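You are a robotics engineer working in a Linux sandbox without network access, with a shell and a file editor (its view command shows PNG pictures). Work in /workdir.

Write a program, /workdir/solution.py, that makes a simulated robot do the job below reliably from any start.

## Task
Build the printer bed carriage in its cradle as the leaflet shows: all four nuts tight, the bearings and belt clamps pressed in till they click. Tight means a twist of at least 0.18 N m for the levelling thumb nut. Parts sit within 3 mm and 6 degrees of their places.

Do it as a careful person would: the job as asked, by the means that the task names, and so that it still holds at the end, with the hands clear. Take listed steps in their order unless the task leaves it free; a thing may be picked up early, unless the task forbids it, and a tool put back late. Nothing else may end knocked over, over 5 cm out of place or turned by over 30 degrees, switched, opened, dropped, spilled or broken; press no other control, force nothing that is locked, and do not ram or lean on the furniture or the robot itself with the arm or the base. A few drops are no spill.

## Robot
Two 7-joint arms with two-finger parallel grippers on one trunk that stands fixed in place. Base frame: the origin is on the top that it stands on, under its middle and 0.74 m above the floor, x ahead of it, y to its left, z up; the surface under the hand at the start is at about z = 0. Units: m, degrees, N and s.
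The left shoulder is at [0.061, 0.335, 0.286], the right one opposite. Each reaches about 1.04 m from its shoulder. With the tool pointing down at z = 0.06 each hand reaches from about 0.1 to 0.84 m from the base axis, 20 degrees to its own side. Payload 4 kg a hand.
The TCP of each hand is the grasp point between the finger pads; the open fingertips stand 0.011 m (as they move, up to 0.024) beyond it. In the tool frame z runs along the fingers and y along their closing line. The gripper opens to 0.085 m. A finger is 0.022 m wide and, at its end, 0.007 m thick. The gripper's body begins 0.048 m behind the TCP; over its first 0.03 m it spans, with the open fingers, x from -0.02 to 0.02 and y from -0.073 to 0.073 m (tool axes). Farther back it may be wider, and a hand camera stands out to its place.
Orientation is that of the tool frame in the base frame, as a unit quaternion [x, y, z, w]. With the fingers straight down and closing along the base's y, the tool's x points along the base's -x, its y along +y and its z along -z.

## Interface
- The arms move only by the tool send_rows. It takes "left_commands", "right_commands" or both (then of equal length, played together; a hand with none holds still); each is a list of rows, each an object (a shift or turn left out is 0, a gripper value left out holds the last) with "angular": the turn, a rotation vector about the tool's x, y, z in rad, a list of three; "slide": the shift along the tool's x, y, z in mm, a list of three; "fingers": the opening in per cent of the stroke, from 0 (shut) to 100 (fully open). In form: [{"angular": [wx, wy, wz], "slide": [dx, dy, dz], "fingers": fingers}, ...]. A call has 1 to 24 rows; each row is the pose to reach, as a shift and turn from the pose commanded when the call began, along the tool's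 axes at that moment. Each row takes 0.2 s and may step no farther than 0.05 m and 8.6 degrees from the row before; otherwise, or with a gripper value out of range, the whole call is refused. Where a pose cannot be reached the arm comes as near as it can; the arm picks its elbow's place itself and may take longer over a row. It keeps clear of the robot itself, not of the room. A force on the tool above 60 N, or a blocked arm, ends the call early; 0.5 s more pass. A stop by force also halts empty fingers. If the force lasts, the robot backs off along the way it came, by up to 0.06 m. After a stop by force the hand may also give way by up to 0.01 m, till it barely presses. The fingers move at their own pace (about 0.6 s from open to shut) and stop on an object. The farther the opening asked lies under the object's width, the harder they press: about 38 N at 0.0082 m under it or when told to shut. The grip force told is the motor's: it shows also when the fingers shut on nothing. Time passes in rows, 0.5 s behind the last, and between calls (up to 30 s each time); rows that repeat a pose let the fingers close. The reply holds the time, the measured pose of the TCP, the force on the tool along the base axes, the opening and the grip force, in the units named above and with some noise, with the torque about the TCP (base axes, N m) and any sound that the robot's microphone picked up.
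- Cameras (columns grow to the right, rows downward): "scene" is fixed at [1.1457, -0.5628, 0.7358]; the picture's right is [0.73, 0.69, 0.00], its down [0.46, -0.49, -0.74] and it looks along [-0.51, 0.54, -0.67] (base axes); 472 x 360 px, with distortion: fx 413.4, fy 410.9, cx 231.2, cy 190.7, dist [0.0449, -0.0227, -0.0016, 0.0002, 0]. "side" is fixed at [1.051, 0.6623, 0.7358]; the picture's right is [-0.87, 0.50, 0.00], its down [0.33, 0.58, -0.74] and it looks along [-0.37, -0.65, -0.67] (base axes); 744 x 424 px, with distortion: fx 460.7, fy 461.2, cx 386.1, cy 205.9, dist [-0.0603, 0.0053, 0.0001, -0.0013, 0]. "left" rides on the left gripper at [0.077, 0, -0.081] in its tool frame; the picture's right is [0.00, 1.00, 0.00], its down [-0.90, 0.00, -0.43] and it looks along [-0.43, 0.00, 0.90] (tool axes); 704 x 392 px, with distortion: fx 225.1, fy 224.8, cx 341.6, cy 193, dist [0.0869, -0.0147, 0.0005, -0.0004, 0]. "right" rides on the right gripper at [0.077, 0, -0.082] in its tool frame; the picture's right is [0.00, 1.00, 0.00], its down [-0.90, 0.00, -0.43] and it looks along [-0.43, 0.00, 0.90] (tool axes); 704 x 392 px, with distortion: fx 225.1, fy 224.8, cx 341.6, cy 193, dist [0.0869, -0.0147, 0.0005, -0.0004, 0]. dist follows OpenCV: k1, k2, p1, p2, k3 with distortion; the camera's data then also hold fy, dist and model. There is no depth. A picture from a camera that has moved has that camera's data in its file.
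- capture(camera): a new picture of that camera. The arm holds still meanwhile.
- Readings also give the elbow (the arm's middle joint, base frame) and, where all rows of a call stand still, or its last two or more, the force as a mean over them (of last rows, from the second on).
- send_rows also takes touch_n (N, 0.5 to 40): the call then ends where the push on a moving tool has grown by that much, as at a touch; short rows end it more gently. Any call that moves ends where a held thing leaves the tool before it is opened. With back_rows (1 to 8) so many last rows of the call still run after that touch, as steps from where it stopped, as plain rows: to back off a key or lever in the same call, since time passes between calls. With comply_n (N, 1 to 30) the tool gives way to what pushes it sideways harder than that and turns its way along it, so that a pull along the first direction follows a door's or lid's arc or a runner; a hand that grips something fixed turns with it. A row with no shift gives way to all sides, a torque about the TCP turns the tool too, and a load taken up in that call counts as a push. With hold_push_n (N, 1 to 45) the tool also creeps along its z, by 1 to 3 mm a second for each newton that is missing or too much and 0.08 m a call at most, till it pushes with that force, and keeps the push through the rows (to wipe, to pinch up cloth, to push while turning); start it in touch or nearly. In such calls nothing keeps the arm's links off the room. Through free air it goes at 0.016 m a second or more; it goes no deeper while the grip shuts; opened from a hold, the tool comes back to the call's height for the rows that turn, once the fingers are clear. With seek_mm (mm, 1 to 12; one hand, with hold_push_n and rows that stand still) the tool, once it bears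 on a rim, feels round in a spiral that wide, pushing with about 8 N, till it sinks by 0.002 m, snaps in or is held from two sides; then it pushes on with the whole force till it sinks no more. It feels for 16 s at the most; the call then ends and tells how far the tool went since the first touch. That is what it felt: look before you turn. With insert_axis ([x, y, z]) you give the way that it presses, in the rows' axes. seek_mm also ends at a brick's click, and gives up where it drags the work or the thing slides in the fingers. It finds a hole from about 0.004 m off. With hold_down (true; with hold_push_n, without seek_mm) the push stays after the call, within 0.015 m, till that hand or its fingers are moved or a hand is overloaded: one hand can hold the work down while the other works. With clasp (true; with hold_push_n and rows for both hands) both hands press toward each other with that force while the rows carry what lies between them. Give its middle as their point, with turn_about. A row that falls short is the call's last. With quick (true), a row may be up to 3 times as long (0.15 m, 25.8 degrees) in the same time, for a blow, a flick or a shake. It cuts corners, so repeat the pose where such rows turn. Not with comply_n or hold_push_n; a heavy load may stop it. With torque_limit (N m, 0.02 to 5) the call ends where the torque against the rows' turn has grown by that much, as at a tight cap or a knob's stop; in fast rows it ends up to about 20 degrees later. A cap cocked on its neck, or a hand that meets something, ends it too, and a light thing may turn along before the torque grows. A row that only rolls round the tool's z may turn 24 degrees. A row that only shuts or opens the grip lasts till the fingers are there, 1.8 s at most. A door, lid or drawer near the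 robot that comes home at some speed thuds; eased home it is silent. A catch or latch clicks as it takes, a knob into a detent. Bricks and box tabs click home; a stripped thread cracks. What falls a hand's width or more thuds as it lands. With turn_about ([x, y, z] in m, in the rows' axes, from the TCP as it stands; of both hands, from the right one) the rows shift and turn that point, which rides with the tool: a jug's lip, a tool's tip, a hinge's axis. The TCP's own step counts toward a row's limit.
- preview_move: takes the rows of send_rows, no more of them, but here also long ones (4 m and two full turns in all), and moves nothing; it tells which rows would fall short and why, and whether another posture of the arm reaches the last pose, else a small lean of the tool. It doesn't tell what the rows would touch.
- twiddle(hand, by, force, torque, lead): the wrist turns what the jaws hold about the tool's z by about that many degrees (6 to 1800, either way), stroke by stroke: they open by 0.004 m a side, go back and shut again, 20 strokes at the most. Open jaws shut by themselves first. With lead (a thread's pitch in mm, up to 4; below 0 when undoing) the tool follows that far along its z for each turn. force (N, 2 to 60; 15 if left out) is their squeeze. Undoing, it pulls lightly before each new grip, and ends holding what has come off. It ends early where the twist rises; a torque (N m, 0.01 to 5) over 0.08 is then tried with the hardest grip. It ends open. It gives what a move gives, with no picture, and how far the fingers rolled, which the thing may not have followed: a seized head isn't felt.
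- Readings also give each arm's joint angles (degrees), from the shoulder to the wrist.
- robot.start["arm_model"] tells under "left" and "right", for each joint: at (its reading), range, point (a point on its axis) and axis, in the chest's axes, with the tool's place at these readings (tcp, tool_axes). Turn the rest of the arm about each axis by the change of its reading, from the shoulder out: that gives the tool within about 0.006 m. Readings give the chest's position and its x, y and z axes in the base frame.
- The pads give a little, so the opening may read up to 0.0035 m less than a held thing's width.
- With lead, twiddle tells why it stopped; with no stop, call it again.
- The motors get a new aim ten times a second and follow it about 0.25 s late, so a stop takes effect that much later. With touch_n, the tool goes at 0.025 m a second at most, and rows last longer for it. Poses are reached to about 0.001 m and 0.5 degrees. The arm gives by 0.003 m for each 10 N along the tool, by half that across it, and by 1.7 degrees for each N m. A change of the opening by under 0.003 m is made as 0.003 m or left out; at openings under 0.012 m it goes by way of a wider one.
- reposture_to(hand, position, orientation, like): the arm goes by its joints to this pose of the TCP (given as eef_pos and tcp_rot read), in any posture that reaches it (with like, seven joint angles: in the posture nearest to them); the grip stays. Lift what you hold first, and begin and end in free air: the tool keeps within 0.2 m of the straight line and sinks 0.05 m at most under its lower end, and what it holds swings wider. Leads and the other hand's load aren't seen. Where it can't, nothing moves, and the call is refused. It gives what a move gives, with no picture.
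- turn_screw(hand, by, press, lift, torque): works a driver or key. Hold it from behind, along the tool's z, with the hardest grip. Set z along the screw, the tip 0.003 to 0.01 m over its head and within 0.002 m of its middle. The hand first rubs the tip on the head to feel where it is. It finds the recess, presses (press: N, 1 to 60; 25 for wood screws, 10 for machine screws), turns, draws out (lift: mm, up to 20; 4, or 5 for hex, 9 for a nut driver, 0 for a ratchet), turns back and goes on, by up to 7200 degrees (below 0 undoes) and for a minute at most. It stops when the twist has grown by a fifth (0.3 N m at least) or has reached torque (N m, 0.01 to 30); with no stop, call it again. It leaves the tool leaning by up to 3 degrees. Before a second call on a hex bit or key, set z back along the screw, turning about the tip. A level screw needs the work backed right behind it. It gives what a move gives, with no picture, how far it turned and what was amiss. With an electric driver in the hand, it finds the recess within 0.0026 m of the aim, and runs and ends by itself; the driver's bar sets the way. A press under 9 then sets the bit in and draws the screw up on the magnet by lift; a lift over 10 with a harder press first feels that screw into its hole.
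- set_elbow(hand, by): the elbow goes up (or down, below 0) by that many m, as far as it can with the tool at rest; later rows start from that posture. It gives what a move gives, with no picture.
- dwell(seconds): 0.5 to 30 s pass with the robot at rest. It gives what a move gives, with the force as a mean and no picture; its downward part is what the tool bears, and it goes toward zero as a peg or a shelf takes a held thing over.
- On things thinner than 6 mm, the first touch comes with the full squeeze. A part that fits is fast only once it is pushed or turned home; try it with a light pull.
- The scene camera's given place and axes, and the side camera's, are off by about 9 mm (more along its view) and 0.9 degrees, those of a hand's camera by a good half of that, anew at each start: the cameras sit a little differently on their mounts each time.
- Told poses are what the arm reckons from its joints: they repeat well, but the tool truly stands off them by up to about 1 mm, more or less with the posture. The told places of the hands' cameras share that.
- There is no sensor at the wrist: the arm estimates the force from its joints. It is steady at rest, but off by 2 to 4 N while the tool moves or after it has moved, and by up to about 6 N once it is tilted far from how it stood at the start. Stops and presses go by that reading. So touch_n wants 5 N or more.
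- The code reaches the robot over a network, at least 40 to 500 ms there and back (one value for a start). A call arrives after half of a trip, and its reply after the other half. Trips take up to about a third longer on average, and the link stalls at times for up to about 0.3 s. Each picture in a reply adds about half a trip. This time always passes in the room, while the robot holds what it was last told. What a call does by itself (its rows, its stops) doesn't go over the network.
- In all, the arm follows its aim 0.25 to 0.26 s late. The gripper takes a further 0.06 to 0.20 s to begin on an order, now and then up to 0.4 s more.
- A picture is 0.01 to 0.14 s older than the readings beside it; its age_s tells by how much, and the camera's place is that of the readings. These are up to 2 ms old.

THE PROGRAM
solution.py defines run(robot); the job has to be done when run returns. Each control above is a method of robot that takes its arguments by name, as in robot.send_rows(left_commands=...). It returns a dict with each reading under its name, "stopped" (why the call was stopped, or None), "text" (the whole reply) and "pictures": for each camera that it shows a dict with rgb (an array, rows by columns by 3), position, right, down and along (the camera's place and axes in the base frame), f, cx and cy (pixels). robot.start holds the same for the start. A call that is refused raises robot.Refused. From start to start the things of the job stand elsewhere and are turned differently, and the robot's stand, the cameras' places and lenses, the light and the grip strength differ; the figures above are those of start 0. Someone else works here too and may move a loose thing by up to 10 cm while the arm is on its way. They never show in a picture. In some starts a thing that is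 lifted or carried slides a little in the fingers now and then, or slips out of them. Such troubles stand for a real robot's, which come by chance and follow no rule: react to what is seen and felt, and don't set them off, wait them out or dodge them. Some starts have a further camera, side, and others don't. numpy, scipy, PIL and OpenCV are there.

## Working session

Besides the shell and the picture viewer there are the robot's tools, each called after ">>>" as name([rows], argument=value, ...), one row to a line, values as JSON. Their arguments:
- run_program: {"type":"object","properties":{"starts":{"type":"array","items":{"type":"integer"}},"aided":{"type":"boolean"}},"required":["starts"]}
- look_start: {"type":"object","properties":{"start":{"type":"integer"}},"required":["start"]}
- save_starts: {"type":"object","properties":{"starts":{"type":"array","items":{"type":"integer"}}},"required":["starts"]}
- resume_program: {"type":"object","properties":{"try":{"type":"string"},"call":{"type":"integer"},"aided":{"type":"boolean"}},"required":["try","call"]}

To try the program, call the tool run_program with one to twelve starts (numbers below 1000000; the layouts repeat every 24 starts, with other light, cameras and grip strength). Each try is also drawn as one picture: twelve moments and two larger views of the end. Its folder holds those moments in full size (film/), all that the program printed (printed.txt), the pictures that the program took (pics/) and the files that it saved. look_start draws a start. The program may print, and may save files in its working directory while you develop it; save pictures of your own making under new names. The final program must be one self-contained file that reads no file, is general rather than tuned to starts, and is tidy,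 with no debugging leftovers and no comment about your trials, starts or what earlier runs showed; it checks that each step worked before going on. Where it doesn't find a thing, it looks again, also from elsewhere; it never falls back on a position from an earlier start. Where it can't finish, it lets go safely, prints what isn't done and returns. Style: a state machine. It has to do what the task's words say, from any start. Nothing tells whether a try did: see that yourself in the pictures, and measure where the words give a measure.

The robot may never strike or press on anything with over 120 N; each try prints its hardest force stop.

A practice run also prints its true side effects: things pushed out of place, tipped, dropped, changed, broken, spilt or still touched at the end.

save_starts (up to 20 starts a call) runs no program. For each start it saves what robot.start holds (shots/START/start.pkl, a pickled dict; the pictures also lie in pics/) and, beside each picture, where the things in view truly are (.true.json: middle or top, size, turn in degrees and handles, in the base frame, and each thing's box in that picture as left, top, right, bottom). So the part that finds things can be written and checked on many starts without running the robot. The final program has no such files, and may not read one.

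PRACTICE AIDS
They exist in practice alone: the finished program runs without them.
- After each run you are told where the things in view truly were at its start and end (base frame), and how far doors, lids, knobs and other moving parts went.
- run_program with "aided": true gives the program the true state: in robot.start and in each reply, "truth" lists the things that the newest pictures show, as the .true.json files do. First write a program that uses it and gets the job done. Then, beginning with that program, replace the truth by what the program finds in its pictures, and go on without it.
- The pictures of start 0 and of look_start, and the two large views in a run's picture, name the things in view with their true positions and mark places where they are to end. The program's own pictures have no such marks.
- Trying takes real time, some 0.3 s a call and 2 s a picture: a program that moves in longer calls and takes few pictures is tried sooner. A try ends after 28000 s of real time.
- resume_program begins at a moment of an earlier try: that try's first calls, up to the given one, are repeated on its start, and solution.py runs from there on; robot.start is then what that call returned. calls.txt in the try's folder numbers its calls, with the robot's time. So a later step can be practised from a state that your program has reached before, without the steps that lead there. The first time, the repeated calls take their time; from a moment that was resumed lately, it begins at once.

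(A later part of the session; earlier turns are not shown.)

```bash
cd /workdir && ls -la . src dev runs && wc -l src/*.py
```

```text
.:
total 48
drwxr-xr-x  9 agent agent 4096 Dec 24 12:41 .
drwxr-xr-x 22 root  root  4096 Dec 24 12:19 ..
drwxr-xr-x  2 agent agent 4096 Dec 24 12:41 dev
drwxr-xr-x  2 agent agent 4096 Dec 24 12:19 pics
drwxr-xr-x  6 agent agent 4096 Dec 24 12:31 runs
drwxr-xr-x 26 agent agent 4096 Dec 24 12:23 shots
-rw-r--r--  1 agent agent 8076 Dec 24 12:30 solution.py
drwxr-xr-x  2 agent agent 4096 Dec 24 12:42 src
drwxr-xr-x  3 agent agent 4096 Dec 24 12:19 start0
drwxr-xr-x  2 agent agent 4096 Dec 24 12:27 v

dev:
total 92
drwxr-xr-x 2 agent agent 4096 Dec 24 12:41 .
drwxr-xr-x 9 agent agent 4096 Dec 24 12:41 ..
-rw-r--r-- 1 agent agent 2082 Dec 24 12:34 calib0.py
-rw-r--r-- 1 agent agent 1387 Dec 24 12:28 cam.py
-rw-r--r-- 1 agent agent  951 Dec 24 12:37 col.py
-rw-r--r-- 1 agent agent 1308 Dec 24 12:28 crad.py
-rw-r--r-- 1 agent agent 1466 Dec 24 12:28 cradles.pkl
-rw-r--r-- 1 agent agent 1381 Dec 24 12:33 edge.py
-rw-r--r-- 1 agent agent 3080 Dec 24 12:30 kin.py
-rw-r--r-- 1 agent agent 2035 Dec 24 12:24 lib0.py
-rw-r--r-- 1 agent agent 6285 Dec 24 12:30 lib1.py
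-rw-r--r-- 1 agent agent 2646 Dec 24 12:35 m1.py
-rw-r--r-- 1 agent agent  518 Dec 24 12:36 m2.py
-rw-r--r-- 1 agent agent 1151 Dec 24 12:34 meas.py
-rw-r--r-- 1 agent agent  661 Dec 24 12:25 mont.py
-rw-r--r-- 1 agent agent 1264 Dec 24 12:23 plot.py
-rw-r--r-- 1 agent agent 3615 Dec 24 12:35 sil.py
-rw-r--r-- 1 agent agent 1029 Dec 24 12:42 t_start.py
-rw-r--r-- 1 agent agent  732 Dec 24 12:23 truth.py
-rw-r--r-- 1 agent agent  503 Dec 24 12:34 tv.py
-rw-r--r-- 1 agent agent  232 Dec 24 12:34 xl.npy
-rw-r--r-- 1 agent agent  232 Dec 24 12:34 xr.npy

runs:
total 24
drwxr-xr-x 6 agent agent 4096 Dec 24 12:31 .
drwxr-xr-x 9 agent agent 4096 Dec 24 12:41 ..
drwxr-xr-x 3 agent agent 4096 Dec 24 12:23 003_start7
drwxr-xr-x 4 agent agent 4096 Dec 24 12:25 004_start0
drwxr-xr-x 4 agent agent 4096 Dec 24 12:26 005_start0
drwxr-xr-x 4 agent agent 4096 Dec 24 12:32 006_start0

src:
total 48
drwxr-xr-x 2 agent agent 4096 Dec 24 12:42 .
drwxr-xr-x 9 agent agent 4096 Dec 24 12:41 ..
-rw-r--r-- 1 agent agent 3642 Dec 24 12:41 a_geometry.py
-rw-r--r-- 1 agent agent 5923 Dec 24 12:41 b_robot.py
-rw-r--r-- 1 agent agent 4522 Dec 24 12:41 c_view.py
-rw-r--r-- 1 agent agent 7696 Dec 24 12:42 d_fit.py
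-rw-r--r-- 1 agent agent 2203 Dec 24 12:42 e_parts.py
-rw-r--r-- 1 agent agent 7327 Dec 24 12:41 f_arm.py
  125 src/a_geometry.py
  106 src/b_robot.py
   95 src/c_view.py
  145 src/d_fit.py
   51 src/e_parts.py
  154 src/f_arm.py
  676 total
```

```bash
cd /workdir && cat src/a_geometry.py src/b_robot.py
```

```text
"""Builds the printer bed carriage in its cradle.

Order of work, as on the leaflet: bed, springs, carriage plate, thumb nuts, bearings, belt clamps.
Lengths are in metres and angles in radians; part drawings are given in millimetres.
A pose is a 4 x 4 matrix in the base frame unless said otherwise.
"""
from collections import namedtuple
from itertools import product

import cv2
import numpy as np
from scipy.optimize import least_squares
from scipy.spatial.transform import Rotation

MM = 0.001
DEG = np.pi / 180
X, Y, Z = np.eye(3)


class Trouble(Exception):
    """A step did not go as planned."""


# ---------------------------------------------------------------- geometry

def pose(position=(0, 0, 0), turn=(0, 0, 0)):
    matrix = np.eye(4)
    matrix[:3, :3] = Rotation.from_rotvec(turn).as_matrix()
    matrix[:3, 3] = position
    return matrix


def shift(x=0.0, y=0.0, z=0.0):
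    return pose((x, y, z))


def spin(axis, angle):
    return pose(turn=axis * angle)


def inverse(matrix):
    return np.linalg.inv(matrix)


def carry(matrix, points):
    return np.asarray(points) @ matrix[:3, :3].T + matrix[:3, 3]


def turn_of(matrix):
    return Rotation.from_matrix(matrix[:3, :3]).as_rotvec()


def yaw_of(matrix):
    return np.arctan2(matrix[1, 0], matrix[0, 0])


def tilt_of(matrix):
    return np.arccos(np.clip(matrix[2, 2], -1, 1))


def norm(vectors):
    return np.linalg.norm(vectors, axis=-1)


def apart(first, second):
    """Level distance between two poses."""
    return norm(first[:2, 3] - second[:2, 3])


def between(first, second, share):
    blend = first @ pose(turn=share * turn_of(inverse(first) @ second))
    blend[:3, 3] = first[:3, 3] + share * (second[:3, 3] - first[:3, 3])
    return blend


def raised(matrix, height):
    return shift(z=height) @ matrix


def pointing(heading, lean):
    """The tool pointing down, its camera toward the heading and its fingers leaning that way."""
    return spin(Z, heading) @ spin(Y, -lean) @ spin(X, np.pi)


def block(x0, x1, y0, y1, z0, z1):
    """Corners of a box drawn in millimetres."""
    return np.array(list(product((x0, x1), (y0, y1), (z0, z1)))) * MM


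def rod(x, y, z0, z1, radius, sides=24):
    """Corners of an upright cylinder drawn in millimetres."""
    angles = np.arange(sides) * 2 * np.pi / sides
    return np.array([(x + radius * np.cos(a), y + radius * np.sin(a), z) for z in (z0, z1) for a in angles]) * MM


class Obstacles:
    """Boxes and balls that the arm has to keep off."""

    def __init__(self):
        self.frames, self.halves = [], []
        self.balls = np.zeros((0, 4))

    def add(self, place, solids):
        for solid in solids:
            low, high = solid.min(0), solid.max(0)
            self.frames.append(inverse(place @ pose((low + high) / 2))[:3])
            self.halves.append((high - low) / 2)

    def add_balls(self, balls):
        self.balls = np.vstack([self.balls, balls])

    def clearance(self, balls):
        """The least gap between any of these balls (x, y, z, radius) and the obstacles or the bench."""
        centres, radii = balls[:, :3], balls[:, 3]
        gaps = [(centres[:, 2] - radii).min()]
        if self.frames:
            frames = np.array(self.frames)
            beyond = np.abs(centres @ frames[:, :, :3].transpose(0, 2, 1) + frames[:, None, :, 3])
            beyond -= np.array(self.halves)[:, None]
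            gaps.append((norm(np.maximum(beyond, 0)) + np.minimum(beyond.max(-1), 0) - radii).min())
        if len(self.balls):
            gaps.append((norm(centres - self.balls[:, None, :3]) - self.balls[:, 3:] - radii).min())
        return min(gaps)


# ---------------------------------------------------------------- the robot's build

STROKE = 0.085
PAD_HALF_WIDTH = 0.011
PAD_THICKNESS = 0.007
PAD_LENGTH = 0.0375
CAMERA_AT = np.array([0.077, 0.0, -0.081])
CAMERA_LOOKS = np.array([-0.43, 0.0, 0.903])
CAMERA_DOWN = np.array([-0.903, 0.0, -0.43])
HAND_BALLS = np.array([(0, 22, -69, 21), (0, -22, -69, 21), (0, 0, -105, 39), (0, 0, -140, 43), (0, 0, -180, 48),
                       (0, 0, -225, 52), (0, 0, -268, 58), (0, 0, -310, 68), (82, 0, -92, 30),
                       (50, 0, -120, 24), (50, 0, -168, 34)]) * MM

# For each joint: the range that may be used and the range that is comfortable, in degrees.
JOINT_USABLE = np.array([(-165, 165), (-20, 110), (-1, 1), (17, 141), (-140, 140), (14, 112), (-163, 163)]) * DEG
JOINT_EASY = np.array([(-120, 120), (0, 80), (-1, 1), (45, 125), (-50, 50), (35, 95), (-100, 100)]) * DEG
JOINT_STRAIN = np.array([0.3, 1.0, 0.0, 12.0, 0.6, 7.0, 1.0])


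def reach_of_fingers(opening):
    """How far the fingertips stand beyond the TCP; the pads swing on links as they shut."""
    link, open_offset = 0.05715, 0.0376
    offset = open_offset - (STROKE - opening) / 2
    return 0.0105 + np.sqrt(link ** 2 - offset ** 2) - np.sqrt(link ** 2 - open_offset ** 2)


def hand_balls(opening):
    """The hand as balls (x, y, z, radius) in the tool frame; the pads are a lattice of points."""
    tip, half = reach_of_fingers(opening), opening / 2
    finger = [(x, half + y, tip - z, 0.0) for x in np.linspace(-PAD_HALF_WIDTH, PAD_HALF_WIDTH, 6)
              for y in (0, PAD_THICKNESS / 2, PAD_THICKNESS) for z in (0, 0.005, 0.011, 0.018)]
    finger += [(0, half + 0.007, tip - 0.018, 0.007), (0, half + 0.009, tip - 0.032, 0.011),
               (0, half + 0.013, tip - 0.050, 0.017), (0, 0.5 * half + 0.031, -0.066, 0.021)]
    finger = np.array(finger)
    return np.vstack([finger, finger * (1, -1, 1, 1), HAND_BALLS])


def finger_solids(opening):
    """The fingers as they hide things from the hand's camera, in the tool frame."""
    tip, half = reach_of_fingers(opening) / MM, opening / 2 / MM
    pad = block(-11, 11, half, half + 7, tip - 38, tip - 1)
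    holder = np.vstack([block(-7, 7, half, half + 13, tip - 12, tip - 11),
                        block(-13, 13, half + 2, half + 20, tip - 50, tip - 42)])
    links = np.vstack([block(-19, 19, half + 2, half + 24, tip - 44, tip - 42), block(-20, 20, 8, 80, -62, -60),
                       block(-15, 15, half + 20, half + 44, tip - 56, tip - 48)])
    palm = block(-25, 25, 0, 40, -70, -51)
    return [solid * (1, side, 1) for solid in (pad, holder, links, palm) for side in (1, -1)]


def moved_balls(matrix, balls):
    return np.column_stack([carry(matrix, balls[:, :3]), balls[:, 3]])


class Kinematics:
    """One arm's joints, with a closed solution for the posture that has the elbow straight up."""

    def __init__(self, model, readings):
        chest = pose(readings["chest position"])
        chest[:3, :3] = np.array(readings["chest axes"]).T
        self.points = carry(chest, model["point"])
        self.axes = np.array(model["axis"]) @ chest[:3, :3].T
        self.axes /= norm(self.axes)[:, None]
        self.tool = chest @ pose(model["tcp"], Rotation.from_matrix(np.array(model["tool_axes"]).T).as_rotvec())
        self.points, self.axes, self.tool = self.forward(-np.radians(model["at"]))
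        self.signs = np.sign(self.axes[:, 1] + self.axes[:, 2])
        self.shoulder = np.append(self.points[0, :2], self.points[1, 2])
        self.upper_arm, self.forearm, self.hand = np.diff(np.append(self.points[1::2, 2], self.tool[2, 3]))

    def forward(self, joints):
        """Points on the joints, their axes and the tool's pose."""
        motion = np.eye(4)
        points, axes = [], []
        for point, axis, step in zip(self.points, self.axes,
                                     Rotation.from_rotvec(self.axes * joints[:, None]).as_matrix()):
            points.append(carry(motion, point))
            axes.append(motion[:3, :3] @ axis)
            motion[:3, 3] += motion[:3, :3] @ (point - step @ point)
            motion[:3, :3] = motion[:3, :3] @ step
        return np.array(points), np.array(axes), motion @ self.tool

    def solve(self, poses):
        """Joint angles and strain for each pose; the strain is infinite for a pose out of reach."""
        poses = np.reshape(poses, (-1, 4, 4))
        wrist = poses[:, :3, 3] - self.hand * poses[:, :3, 2] - self.shoulder
        swing = np.arctan2(wrist[:, 1], wrist[:, 0])
        cosine = (norm(wrist) ** 2 - self.upper_arm ** 2 - self.forearm ** 2) / (2 * self.upper_arm * self.forearm)
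        elbow = np.arccos(np.clip(cosine, -1, 1))
        lift = np.arctan2(norm(wrist[:, :2]), wrist[:, 2]) - np.arctan2(
            self.forearm * np.sin(elbow), self.upper_arm + self.forearm * np.cos(elbow))
        forearm = Rotation.from_euler("ZY", np.column_stack([swing, lift + elbow])).as_matrix()
        rest = forearm.transpose(0, 2, 1) @ poses[:, :3, :3] @ self.tool[:3, :3].T
        joints = np.column_stack([swing, lift, 0 * lift, elbow, np.arctan2(rest[:, 1, 2], rest[:, 0, 2]),
                                  np.arccos(np.clip(rest[:, 2, 2], -1, 1)), np.arctan2(rest[:, 2, 1], -rest[:, 2, 0])])
        strain = (joints - np.clip(joints, *JOINT_EASY.T)) ** 2 @ JOINT_STRAIN
        strain[(joints != np.clip(joints, *JOINT_USABLE.T)).any(1)] = np.inf
        return joints * self.signs, strain

    def link_balls(self, joints):
        """Upper arm and forearm as balls, and the tool's pose."""
        points, _, tool = self.forward(joints)
        shoulder, elbow, wrist = points[1::2]
        centres = [shoulder + share * (elbow - shoulder) for share in np.linspace(0.3, 1, 6)]
        centres += [elbow + share * (wrist - elbow) for share in np.linspace(0.2, 0.8, 4)]
        return np.column_stack([centres, np.full(len(centres), 0.062)]), tool
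```

```bash
cd /workdir && cat src/c_view.py src/d_fit.py
```

```text
# ---------------------------------------------------------------- pictures

class View:
    """A picture with its camera's pose; `screens` are solids in front of it, such as the fingers."""

    def __init__(self, picture, correction=np.eye(4), gains=np.ones(3)):
        self.raw = picture["rgb"]
        self.gains = gains
        axes = np.column_stack([picture["right"], picture["down"], picture["along"]])
        self.told = pose(picture["position"], Rotation.from_matrix(axes).as_rotvec())
        self.correct(correction)
        self.focal = np.array([picture["f"], picture.get("fy", picture["f"])], float)
        self.centre = np.array([picture["cx"], picture["cy"]], float)
        self.distortion = np.array(picture.get("dist", np.zeros(5)), float)
        self.size = np.array(self.raw.shape[1::-1])
        self.tool = None
        self.screens = []

    def correct(self, correction):
        self.pose = self.told @ correction
        self.eye = self.pose[:3, 3]

    @property
    def rgb(self):
        return (self.raw * self.gains).astype(np.float32)

    def flatten(self, points):
        """Where the points would show without the lens's distortion, per unit of focal length."""
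        local = (np.asarray(points) - self.eye) @ self.pose[:3, :3]
        return local[..., :2] / np.maximum(local[..., 2:], 0.002)

    def project(self, points):
        flat = self.flatten(points)
        x, y = flat[..., 0], flat[..., 1]
        k1, k2, p1, p2, k3 = self.distortion
        square = np.minimum(x * x + y * y, 3.0)
        radial = 1 + square * (k1 + square * (k2 + square * k3))
        bent = np.stack([x * radial + 2 * p1 * x * y + p2 * (square + 2 * np.minimum(x * x, 3.0)),
                         y * radial + 2 * p2 * x * y + p1 * (square + 2 * np.minimum(y * y, 3.0))], -1)
        return bent * self.focal + self.centre

    def inside(self, pixels, margin=0):
        return ((pixels >= margin) & (pixels <= self.size - 1 - margin)).all(-1)

    def paint(self, solids):
        """A mask of the pixels that these convex solids cover."""
        mask = np.zeros(self.raw.shape[:2], np.uint8)
        for solid in solids:
            ring = solid[cv2.convexHull(self.flatten(solid).astype(np.float32), returnPoints=False)[:, 0]]
            shares = np.linspace(0, 1, 4, endpoint=False)[:, None]
            ring = (ring[:, None] + shares * (np.roll(ring, -1, 0) - ring)[:, None]).reshape(-1, 3)
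            corners = np.clip(self.project(ring), -3000, 3000)
            cv2.fillPoly(mask, [np.round(corners * 16).astype(np.int32)], 1, shift=4)
        return mask > 0

    def clear(self):
        """A mask of the pixels that no screen hides."""
        return cv2.dilate(self.paint(self.screens).astype(np.uint8), np.ones((5, 5), np.uint8)) == 0


class Chart:
    """A level grid over the bench, on which pictures are laid out as if seen from straight above."""

    def __init__(self, middle, half_size, cell, height):
        self.cell, self.height = cell, height
        self.origin = np.asarray(middle[:2]) - half_size
        xs, ys = (np.arange(int(2 * half / cell) + 1) * cell for half in np.broadcast_to(half_size, 2))
        self.points = np.stack(np.broadcast_arrays(self.origin[0] + xs[:, None], self.origin[1] + ys, height), -1)

    def lay_out(self, view, image):
        """The image on the grid, and a mask of the cells that the view shows."""
        pixels = view.project(self.points).astype(np.float32)
        shown = cv2.remap(view.clear().astype(np.uint8), pixels, None, cv2.INTER_NEAREST) > 0
        return cv2.remap(image, pixels, None, cv2.INTER_LINEAR), shown

    def patches(self, mask, least_area):
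        """The connected patches of a mask, each as the level coordinates of its cells."""
        count, labels, stats, _ = cv2.connectedComponentsWithStats(mask.astype(np.uint8))
        return [self.points[labels == k][:, :2] for k in range(1, count)
                if stats[k, cv2.CC_STAT_AREA] * self.cell ** 2 >= least_area]


def bounding_rectangle(points):
    """Middle, length, width and direction of the least rectangle round some level points."""
    middle, (length, width), angle = cv2.minAreaRect((points / MM).astype(np.float32))
    if width > length:
        length, width, angle = width, length, angle + 90
    return np.array(middle) * MM, length * MM, width * MM, angle * DEG


def soft(value, low, high):
    """0 at `low` and beyond, rising to 1 at `high` and beyond."""
    return np.clip((value - low) / (high - low), 0, 1)


# ---------------------------------------------------------------- fitting drawings to pictures

def match(chart, evidence, wanted, unwanted, yaws):
    """The place where the evidence fills the wanted shapes and avoids the others; gives its pose and score."""
    half = int(max(norm(solid[:, :2]).max() for solid in wanted + unwanted) / chart.cell) + 1
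    best = (np.eye(4), -np.inf)
    for yaw in yaws:
        masks = np.zeros((2, 2 * half + 1, 2 * half + 1), np.float32)
        for mask, solids in zip(masks, (wanted, unwanted)):
            for solid in solids:
                corners = carry(spin(Z, yaw), solid)[:, 1::-1] / chart.cell + half
                cv2.fillConvexPoly(mask, cv2.convexHull(np.round(corners * 16).astype(np.int32)), 1, shift=4)
        masks[1] *= 1 - masks[0]
        kernel = masks[0] / masks[0].sum() - masks[1] / masks[1].sum()
        scores = cv2.filter2D(evidence.astype(np.float32), -1, kernel, borderType=cv2.BORDER_CONSTANT)
        cell = np.unravel_index(scores.argmax(), scores.shape)
        if scores[cell] > best[1]:
            best = (shift(*chart.points[cell][:2]) @ spin(Z, yaw), float(scores[cell]))
    return best


def outline(view, solids, screens, spacing=2.5):
    """Points on the visible outline of a group of convex solids, and the outward directions in the picture."""
    hulls = []
    for solid in [*solids, *screens]:
        flat = view.flatten(solid) * view.focal[0]
        order = cv2.convexHull(flat.astype(np.float32), returnPoints=False)[:, 0]
        sides = np.roll(flat[order], -1, 0) - flat[order]
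        lengths = np.maximum(norm(sides), 1e-6)
        hulls.append((solid[order], flat[order], sides[:, ::-1] * (1, -1) / lengths[:, None], lengths))
    points, normals = [], []
    for index, (ring, _, outward, lengths) in enumerate(hulls[:len(solids)]):
        ends = np.cumsum(lengths)
        along = np.arange(spacing / 2, ends[-1], max(spacing, ends[-1] / 400))
        side = np.searchsorted(ends, along)
        shares = 1 - (ends[side] - along) / lengths[side]
        samples = ring[side] + shares[:, None] * (np.roll(ring, -1, 0) - ring)[side]
        probes = view.flatten(samples) * view.focal[0] + 1.5 * outward[side]
        keep = view.inside(view.project(samples), 6)
        for other, (_, corners, walls, _) in enumerate(hulls):
            if other != index:
                keep &= (probes @ walls.T - (corners * walls).sum(1)).max(1) > (1.0 if other < len(solids) else 2.5)
        points.append(samples[keep])
        normals.append(outward[side][keep])
    return np.vstack(points), np.vstack(normals)


def sample_across(image, pixels, normals, steps):
    """The image along short lines through the pixels, averaged over a narrow band."""
    lines = pixels[:, None] + steps[:, None] * normals[:, None]
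    sideways = normals[:, None, ::-1] * (1, -1)
    return np.mean([cv2.remap(image, (lines + side * sideways).astype(np.float32), None, cv2.INTER_LINEAR,
                              borderMode=cv2.BORDER_REPLICATE) for side in (-0.8, 0, 0.8)], 0)


def find_edges(light, likeness, pixels, normals, reach):
    """Where a colour ends along each normal, to a fraction of a pixel, and whether it clearly ends there."""
    steps = np.arange(-reach - 1.5, reach + 1.6, 0.5)
    profile = sample_across(likeness, pixels, normals, steps)
    drops = (profile[:, :-6] - profile[:, 6:]) * (1 - 0.25 * (steps[3:-3] / reach) ** 2)
    edges = pixels + steps[3:-3][drops.argmax(1), None] * normals
    found = drops.max(1) > 0.3
    window = np.arange(-2.25, 2.3, 0.5)
    for _ in range(2):
        colours = sample_across(light, edges, normals, window)
        inner, outer = colours[:, :1], colours[:, -1:]
        share = ((colours - outer) * (inner - outer)).sum(-1) / (((inner - outer) ** 2).sum(-1) + 1e-9)
        edges = edges + np.clip(0.5 * share.sum(1) - 2.5, -1, 1)[:, None] * normals
    return edges, found


def measure_outline(view, layers, place, reach, cache):
    """Pairs points of a drawing with the edges in the picture: points, normals, edges and the share found."""
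    if view not in cache:
        rgb = view.rgb
        cache[view] = ((rgb / 255) ** GAMMA, [layer.colour(rgb) for layer in layers])
    light, likenesses = cache[view]
    pairs, expected = [np.zeros((0, 7))], 0
    for layer, likeness in zip(layers, likenesses):
        points, normals = outline(view, [carry(place, solid) for solid in layer.solids],
                                  [carry(place, solid) for solid in layer.screens] + view.screens)
        if len(points):
            edges, found = find_edges(light, likeness, view.project(points), normals, reach)
            pairs.append(np.hstack([carry(inverse(place), points), normals, edges])[found])
            expected += len(points)
    pairs = np.vstack(pairs)
    return pairs[:, :3], pairs[:, 3:5], pairs[:, 5:], expected


GAMMA = 1.0
Layer = namedtuple("Layer", "colour solids screens", defaults=((),))
Fit = namedtuple("Fit", "pose support count")


def fit(views, layers, guess, spread, reaches=(6, 4, 2, 2), frame=np.eye(4)):
    """Moves a drawing till its outline lies on the edges in the pictures.

    `spread` tells how far the guess may be off along and about the axes of `frame`, a pose on the part.
    The support is the share of the outline that ends up on an edge.
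    """
    def placed(change):
        return guess @ frame @ pose(change[:3] * spread[:3], change[3:] * spread[3:]) @ inverse(frame)

    def misses(change):
        place = placed(change)
        return np.concatenate([((view.project(carry(place, points)) - edges) * normals).sum(1)
                               for view, (points, normals, edges, _) in zip(views, pairs)])

    change, cache, spread = np.zeros(6), {}, np.asarray(spread, float)
    for reach in reaches:
        pairs = [measure_outline(view, layers, placed(change), reach, cache) for view in views]
        if sum(len(pair[0]) for pair in pairs) < 6:
            return Fit(guess, 0.0, 0)
        for scale in (reach / 2, reach / 4, max(reach / 8, 0.5), max(reach / 8, 0.5)):
            miss = misses(change)
            slopes = np.column_stack([(misses(change + 0.01 * step) - miss) / 0.01 for step in np.eye(6)])
            weighted = slopes.T / (1 + (miss / scale) ** 2)
            change = change - np.linalg.solve(weighted @ slopes + np.eye(6), weighted @ miss + change)
    count = int((np.abs(misses(change)) < 1.0).sum())
    return Fit(placed(change), count / sum(pair[3] for pair in pairs), count)


def calibrate(views, cradle):
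    """Finds how a hand's camera sits on its mount from views of the cradle's mat; gives that and the cradle."""
    def unpack(values):
        return pose(values[:3] * MM, values[3:6] * DEG), cradle @ pose((*values[6:8] * MM, 0), Z * values[8] * DEG)

    def misses(values):
        correction, place = unpack(values)
        for view in views:
            view.correct(correction)
        return np.concatenate([((view.project(carry(place, points)) - edges) * normals).sum(1) + values[9]
                               for view, (points, normals, edges, _) in zip(views, pairs)] + [0.05 * values])

    values, cache = np.zeros(10), {}
    for reach in (16, 10, 5, 3, 2):
        pairs = [measure_outline(view, MAT, unpack(values)[1], reach, cache) for view in views]
        values = least_squares(misses, values, loss="soft_l1", f_scale=0.3).x
        support = (np.abs(misses(values)) < 0.8).sum() / (sum(pair[3] for pair in pairs) + 10)
    print("calib", np.round(values, 2), support, np.std(misses(values)))
    if support < 0.6:
        raise Trouble("the cradle's mat does not show clearly")
    return unpack(values)
```

```bash
cd /workdir && cat src/e_parts.py src/f_arm.py
```

```text
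# ---------------------------------------------------------------- colours

def hue_and_chroma(rgb):
    """Hue in degrees (-180 to 180), saturation and value."""
    hue, saturation, value = np.moveaxis(cv2.cvtColor(rgb, cv2.COLOR_RGB2HSV), -1, 0)
    return (hue + 180) % 360 - 180, saturation, value


def green(rgb):
    red, middle, blue = np.moveaxis(rgb, -1, 0)
    return soft((middle - red) / (middle + 20), 0.02, 0.16) * soft((middle - blue) / (middle + 20), -0.1, 0.0)


def white(rgb):
    _, saturation, value = hue_and_chroma(rgb)
    return soft(saturation, 0.32, 0.2) * soft(value / np.median(value), 0.8, 1.1)


# ---------------------------------------------------------------- drawings

CORNERS = list(product((1, -1), repeat=2))
MAT_TOP = 0.010
STOPS = ([block(sx * 37, sx * 63, sy * 79, sy * 88, 0, 20) for sx, sy in CORNERS]
         + [block(sx * 101, sx * 110, sy * 25, sy * 51, 0, 20) for sx, sy in CORNERS])
BOARD = block(-122, 122, -100, 100, 0, 10)
MAT = [Layer(green, [block(-100, 100, -78, 78, 9.9, 10)], STOPS)]

# The leaflet's frame is the middle of its foot line, with x toward the reader.
LEAFLET = [block(-195, -step * 17, -215, 215, step * 33.5, step * 33.5 + 33.5) for step in range(8)]
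STOCK_ROW = block(-250, -65, -1000, 1000, 0, 100)


def overlay(chart, views, colour):
    """How much each cell of a chart has a colour, as a mean over the views that show it."""
    laid = [chart.lay_out(view, colour(view.rgb)) for view in views]
    return sum(image * shown for image, shown in laid) / np.maximum(sum(shown for _, shown in laid), 1)


def find_cradle(views):
    chart = Chart((0.3, 0.0), np.array([0.8, 1.2]), 0.005, MAT_TOP)
    place, score = match(chart, overlay(chart, views, green), MAT[0].solids, [BOARD], np.arange(0, 180, 6) * DEG)
    return place if score > 0.45 else None


def find_leaflet(views, cradle):
    chart = Chart(cradle[:2, 3] - (0.3, 0), np.array([0.16, 0.6]), 0.003, 0.0)
    place, score = match(chart, overlay(chart, views, white), [block(-15, 0, -210, 210, 0, 0)],
                         [block(0, 15, -210, 210, 0, 0), block(-15, 15, -280, 280, 0, 0)], np.arange(-20, 21, 2) * DEG)
    return place if score > 0.4 else None


# ---------------------------------------------------------------- moving an arm

class Arm:
    """Commands and readings of one arm."""

    def __init__(self, station, hand):
        self.station, self.hand = station, hand
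        start = station.robot.start
        self.kinematics = Kinematics(start["arm_model"][hand], start)
        self.mount = inverse(self.tool) @ View(start["pictures"][hand]).told
        self.correction = np.eye(4)
        self.gains = np.ones(3)
        self.cradle = None
        self.load = np.zeros((0, 4))

    def reading(self, name):
        return np.array(self.station.readings[f"{self.hand}_{name}"], float)

    @property
    def tool(self):
        return pose(self.reading("eef_pos"), Rotation.from_quat(self.reading("tcp_rot")).as_rotvec())

    @property
    def joints(self):
        return np.radians(self.reading("joint angles"))

    @property
    def opening(self):
        return float(np.clip(self.reading("width"), 0, STROKE))

    def balls(self, joints, hand):
        links, tool = self.kinematics.link_balls(joints)
        return np.vstack([links, moved_balls(tool, hand)])

    def hand_and_load(self):
        return np.vstack([hand_balls(self.opening), self.load])

    def capture(self):
        view = View(self.station.robot.capture(camera=self.hand)["pictures"][self.hand], self.correction, self.gains)
        return self.attach(view)

    def attach(self, view):
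        view.tool = view.told @ inverse(self.mount)
        view.screens = [carry(view.tool, solid) for solid in finger_solids(self.opening)]
        return view

    def send(self, poses, fingers=None, **options):
        """One call through these poses; gives the reason for a stop, if any."""
        rows = []
        back = inverse(self.tool)
        for target in poses:
            step = back @ target
            rows.append({"slide": (step[:3, 3] / MM).tolist(), "angular": turn_of(step).tolist()})
            if fingers is not None:
                rows[-1]["fingers"] = float(np.clip(100 * fingers / STROKE, 0, 100))
        return self.station.call("send_rows", **{f"{self.hand}_commands": rows}, **options)["stopped"]

    def follow(self, path, stride=0.035, **options):
        """Goes through the poses of a path, in rows that are short enough; gives the reason for a stop."""
        rows = [self.tool]
        for target in path:
            first, step = rows[-1], inverse(rows[-1]) @ target
            count = int(max(norm(step[:3, 3]) / stride, norm(turn_of(step)) / (7.5 * DEG))) + 1
            rows += [between(first, target, (k + 1) / count) for k in range(count)]
        rows = rows[1:]
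        while rows:
            stopped = self.send(rows[:22], **options)
            rows = rows[22:]
            if stopped:
                return stopped
            if rows:
                return self.follow(rows, stride, **options) if self.near(rows[0], 0.06) else "fell short"
        return None

    def near(self, target, distance, angle=np.pi):
        step = inverse(self.tool) @ target
        return norm(step[:3, 3]) <= distance and norm(turn_of(step)) <= angle

    def go(self, *path, stride=0.035):
        """Follows a path through free air."""
        stopped = self.follow(path, stride)
        if stopped or not self.near(path[-1], 0.006, 3 * DEG):
            raise Trouble(f"the {self.hand} arm did not arrive: {stopped or 'it fell short'}")

    def settle(self, target):
        """Takes the tool the last bit of the way to a pose."""
        self.go(target, stride=0.01)
        for _ in range(3):
            if self.near(target, 0.2 * MM, 0.15 * DEG):
                break
            self.go(target)

    def set_fingers(self, opening):
        self.send([self.tool], fingers=opening)

    def rest(self, seconds=0.5):
        self.station.call("dwell", seconds=seconds)

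    def fits(self, target, obstacles, hand, margin):
        """Whether the arm can stand with its tool at this pose."""
        joints, strain = self.kinematics.solve(target)
        return (np.isfinite(strain[0]) and obstacles.clearance(moved_balls(target, hand)) >= margin
                and obstacles.clearance(self.kinematics.link_balls(joints[0])[0]) >= margin)

    def lifted(self, tool, hand, height):
        """A pose over this one with all of the hand above a height, drawn in or out where reach asks for it."""
        rise = max(height - (carry(tool, hand[:, :3])[:, 2] - hand[:, 3]).min(), 0.0)
        inward = np.append(self.kinematics.shoulder[:2] - tool[:2, 3], 0)
        for pull in sorted(np.arange(-0.1, 0.21, 0.01), key=abs):
            target = pose(rise * Z + pull * inward / norm(inward)) @ tool
            if np.isfinite(self.kinematics.solve(target)[1][0]):
                return target
        return None

    def route(self, target, obstacles):
        """A clear path to a pose: up, over by way of the joints, and down."""
        hand, here = self.hand_and_load(), self.tool
        least = min(obstacles.clearance(moved_balls(end, hand)) for end in (here, target))
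        for height, bow in product((0.0, 0.07, 0.1, 0.14, 0.2, 0.3), (0.0, 0.12)):
            ends = [self.lifted(end, hand, height) for end in (here, target)]
            if any(end is None for end in ends):
                continue
            first, last = self.kinematics.solve(ends)[0]
            count = int(max(np.abs(last - first).max() / (5 * DEG), norm(ends[1][:3, 3] - ends[0][:3, 3]) / 0.02)) + 1
            over = [self.kinematics.forward(first + share * (last - first))[2] for share in np.arange(1, count) / count]
            over = [raised(step, bow * np.sin(np.pi * (k + 1) / count)) for k, step in enumerate(over)]
            ramps = [between(low, high, share) for low, high in zip((here, target), ends) for share in (0.3, 0.6, 1)]
            margin = 0.012 if height else min(0.012, least - MM)
            if (all(self.fits(step, obstacles, hand, max(margin, 0.004)) for step in over)
                    and all(self.fits(step, obstacles, hand, min(0.004, least - MM)) for step in ramps)):
                return [ends[0], *over, ends[1], target]
        raise Trouble(f"the {self.hand} arm has no clear way")

    def travel(self, target, obstacles):
        self.go(*self.route(target, obstacles))
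        if abs(self.joints[2]) > 12 * DEG and obstacles.clearance(moved_balls(target, self.hand_and_load())) > 0.012:
            self.take_posture(target)

    def take_posture(self, target):
        """Goes by the joints to the posture with the elbow up."""
        reply = self.station.call("reposture_to", hand=self.hand, position=target[:3, 3].tolist(),
                                  orientation=Rotation.from_matrix(target[:3, :3]).as_quat().tolist(),
                                  like=np.degrees(self.kinematics.solve(target)[0][0]).tolist())
        if reply["stopped"]:
            raise Trouble(f"the {self.hand} arm did not arrive: {reply['stopped']}")

    def sweep_clearance(self, target, obstacles):
        """The least gap on the way that take_posture would go."""
        first, last = self.joints, self.kinematics.solve(target)[0][0]
        hand = self.hand_and_load()
        return min(obstacles.clearance(self.balls(first + share * (last - first), hand))
                   for share in np.linspace(0.05, 1, 20))
```

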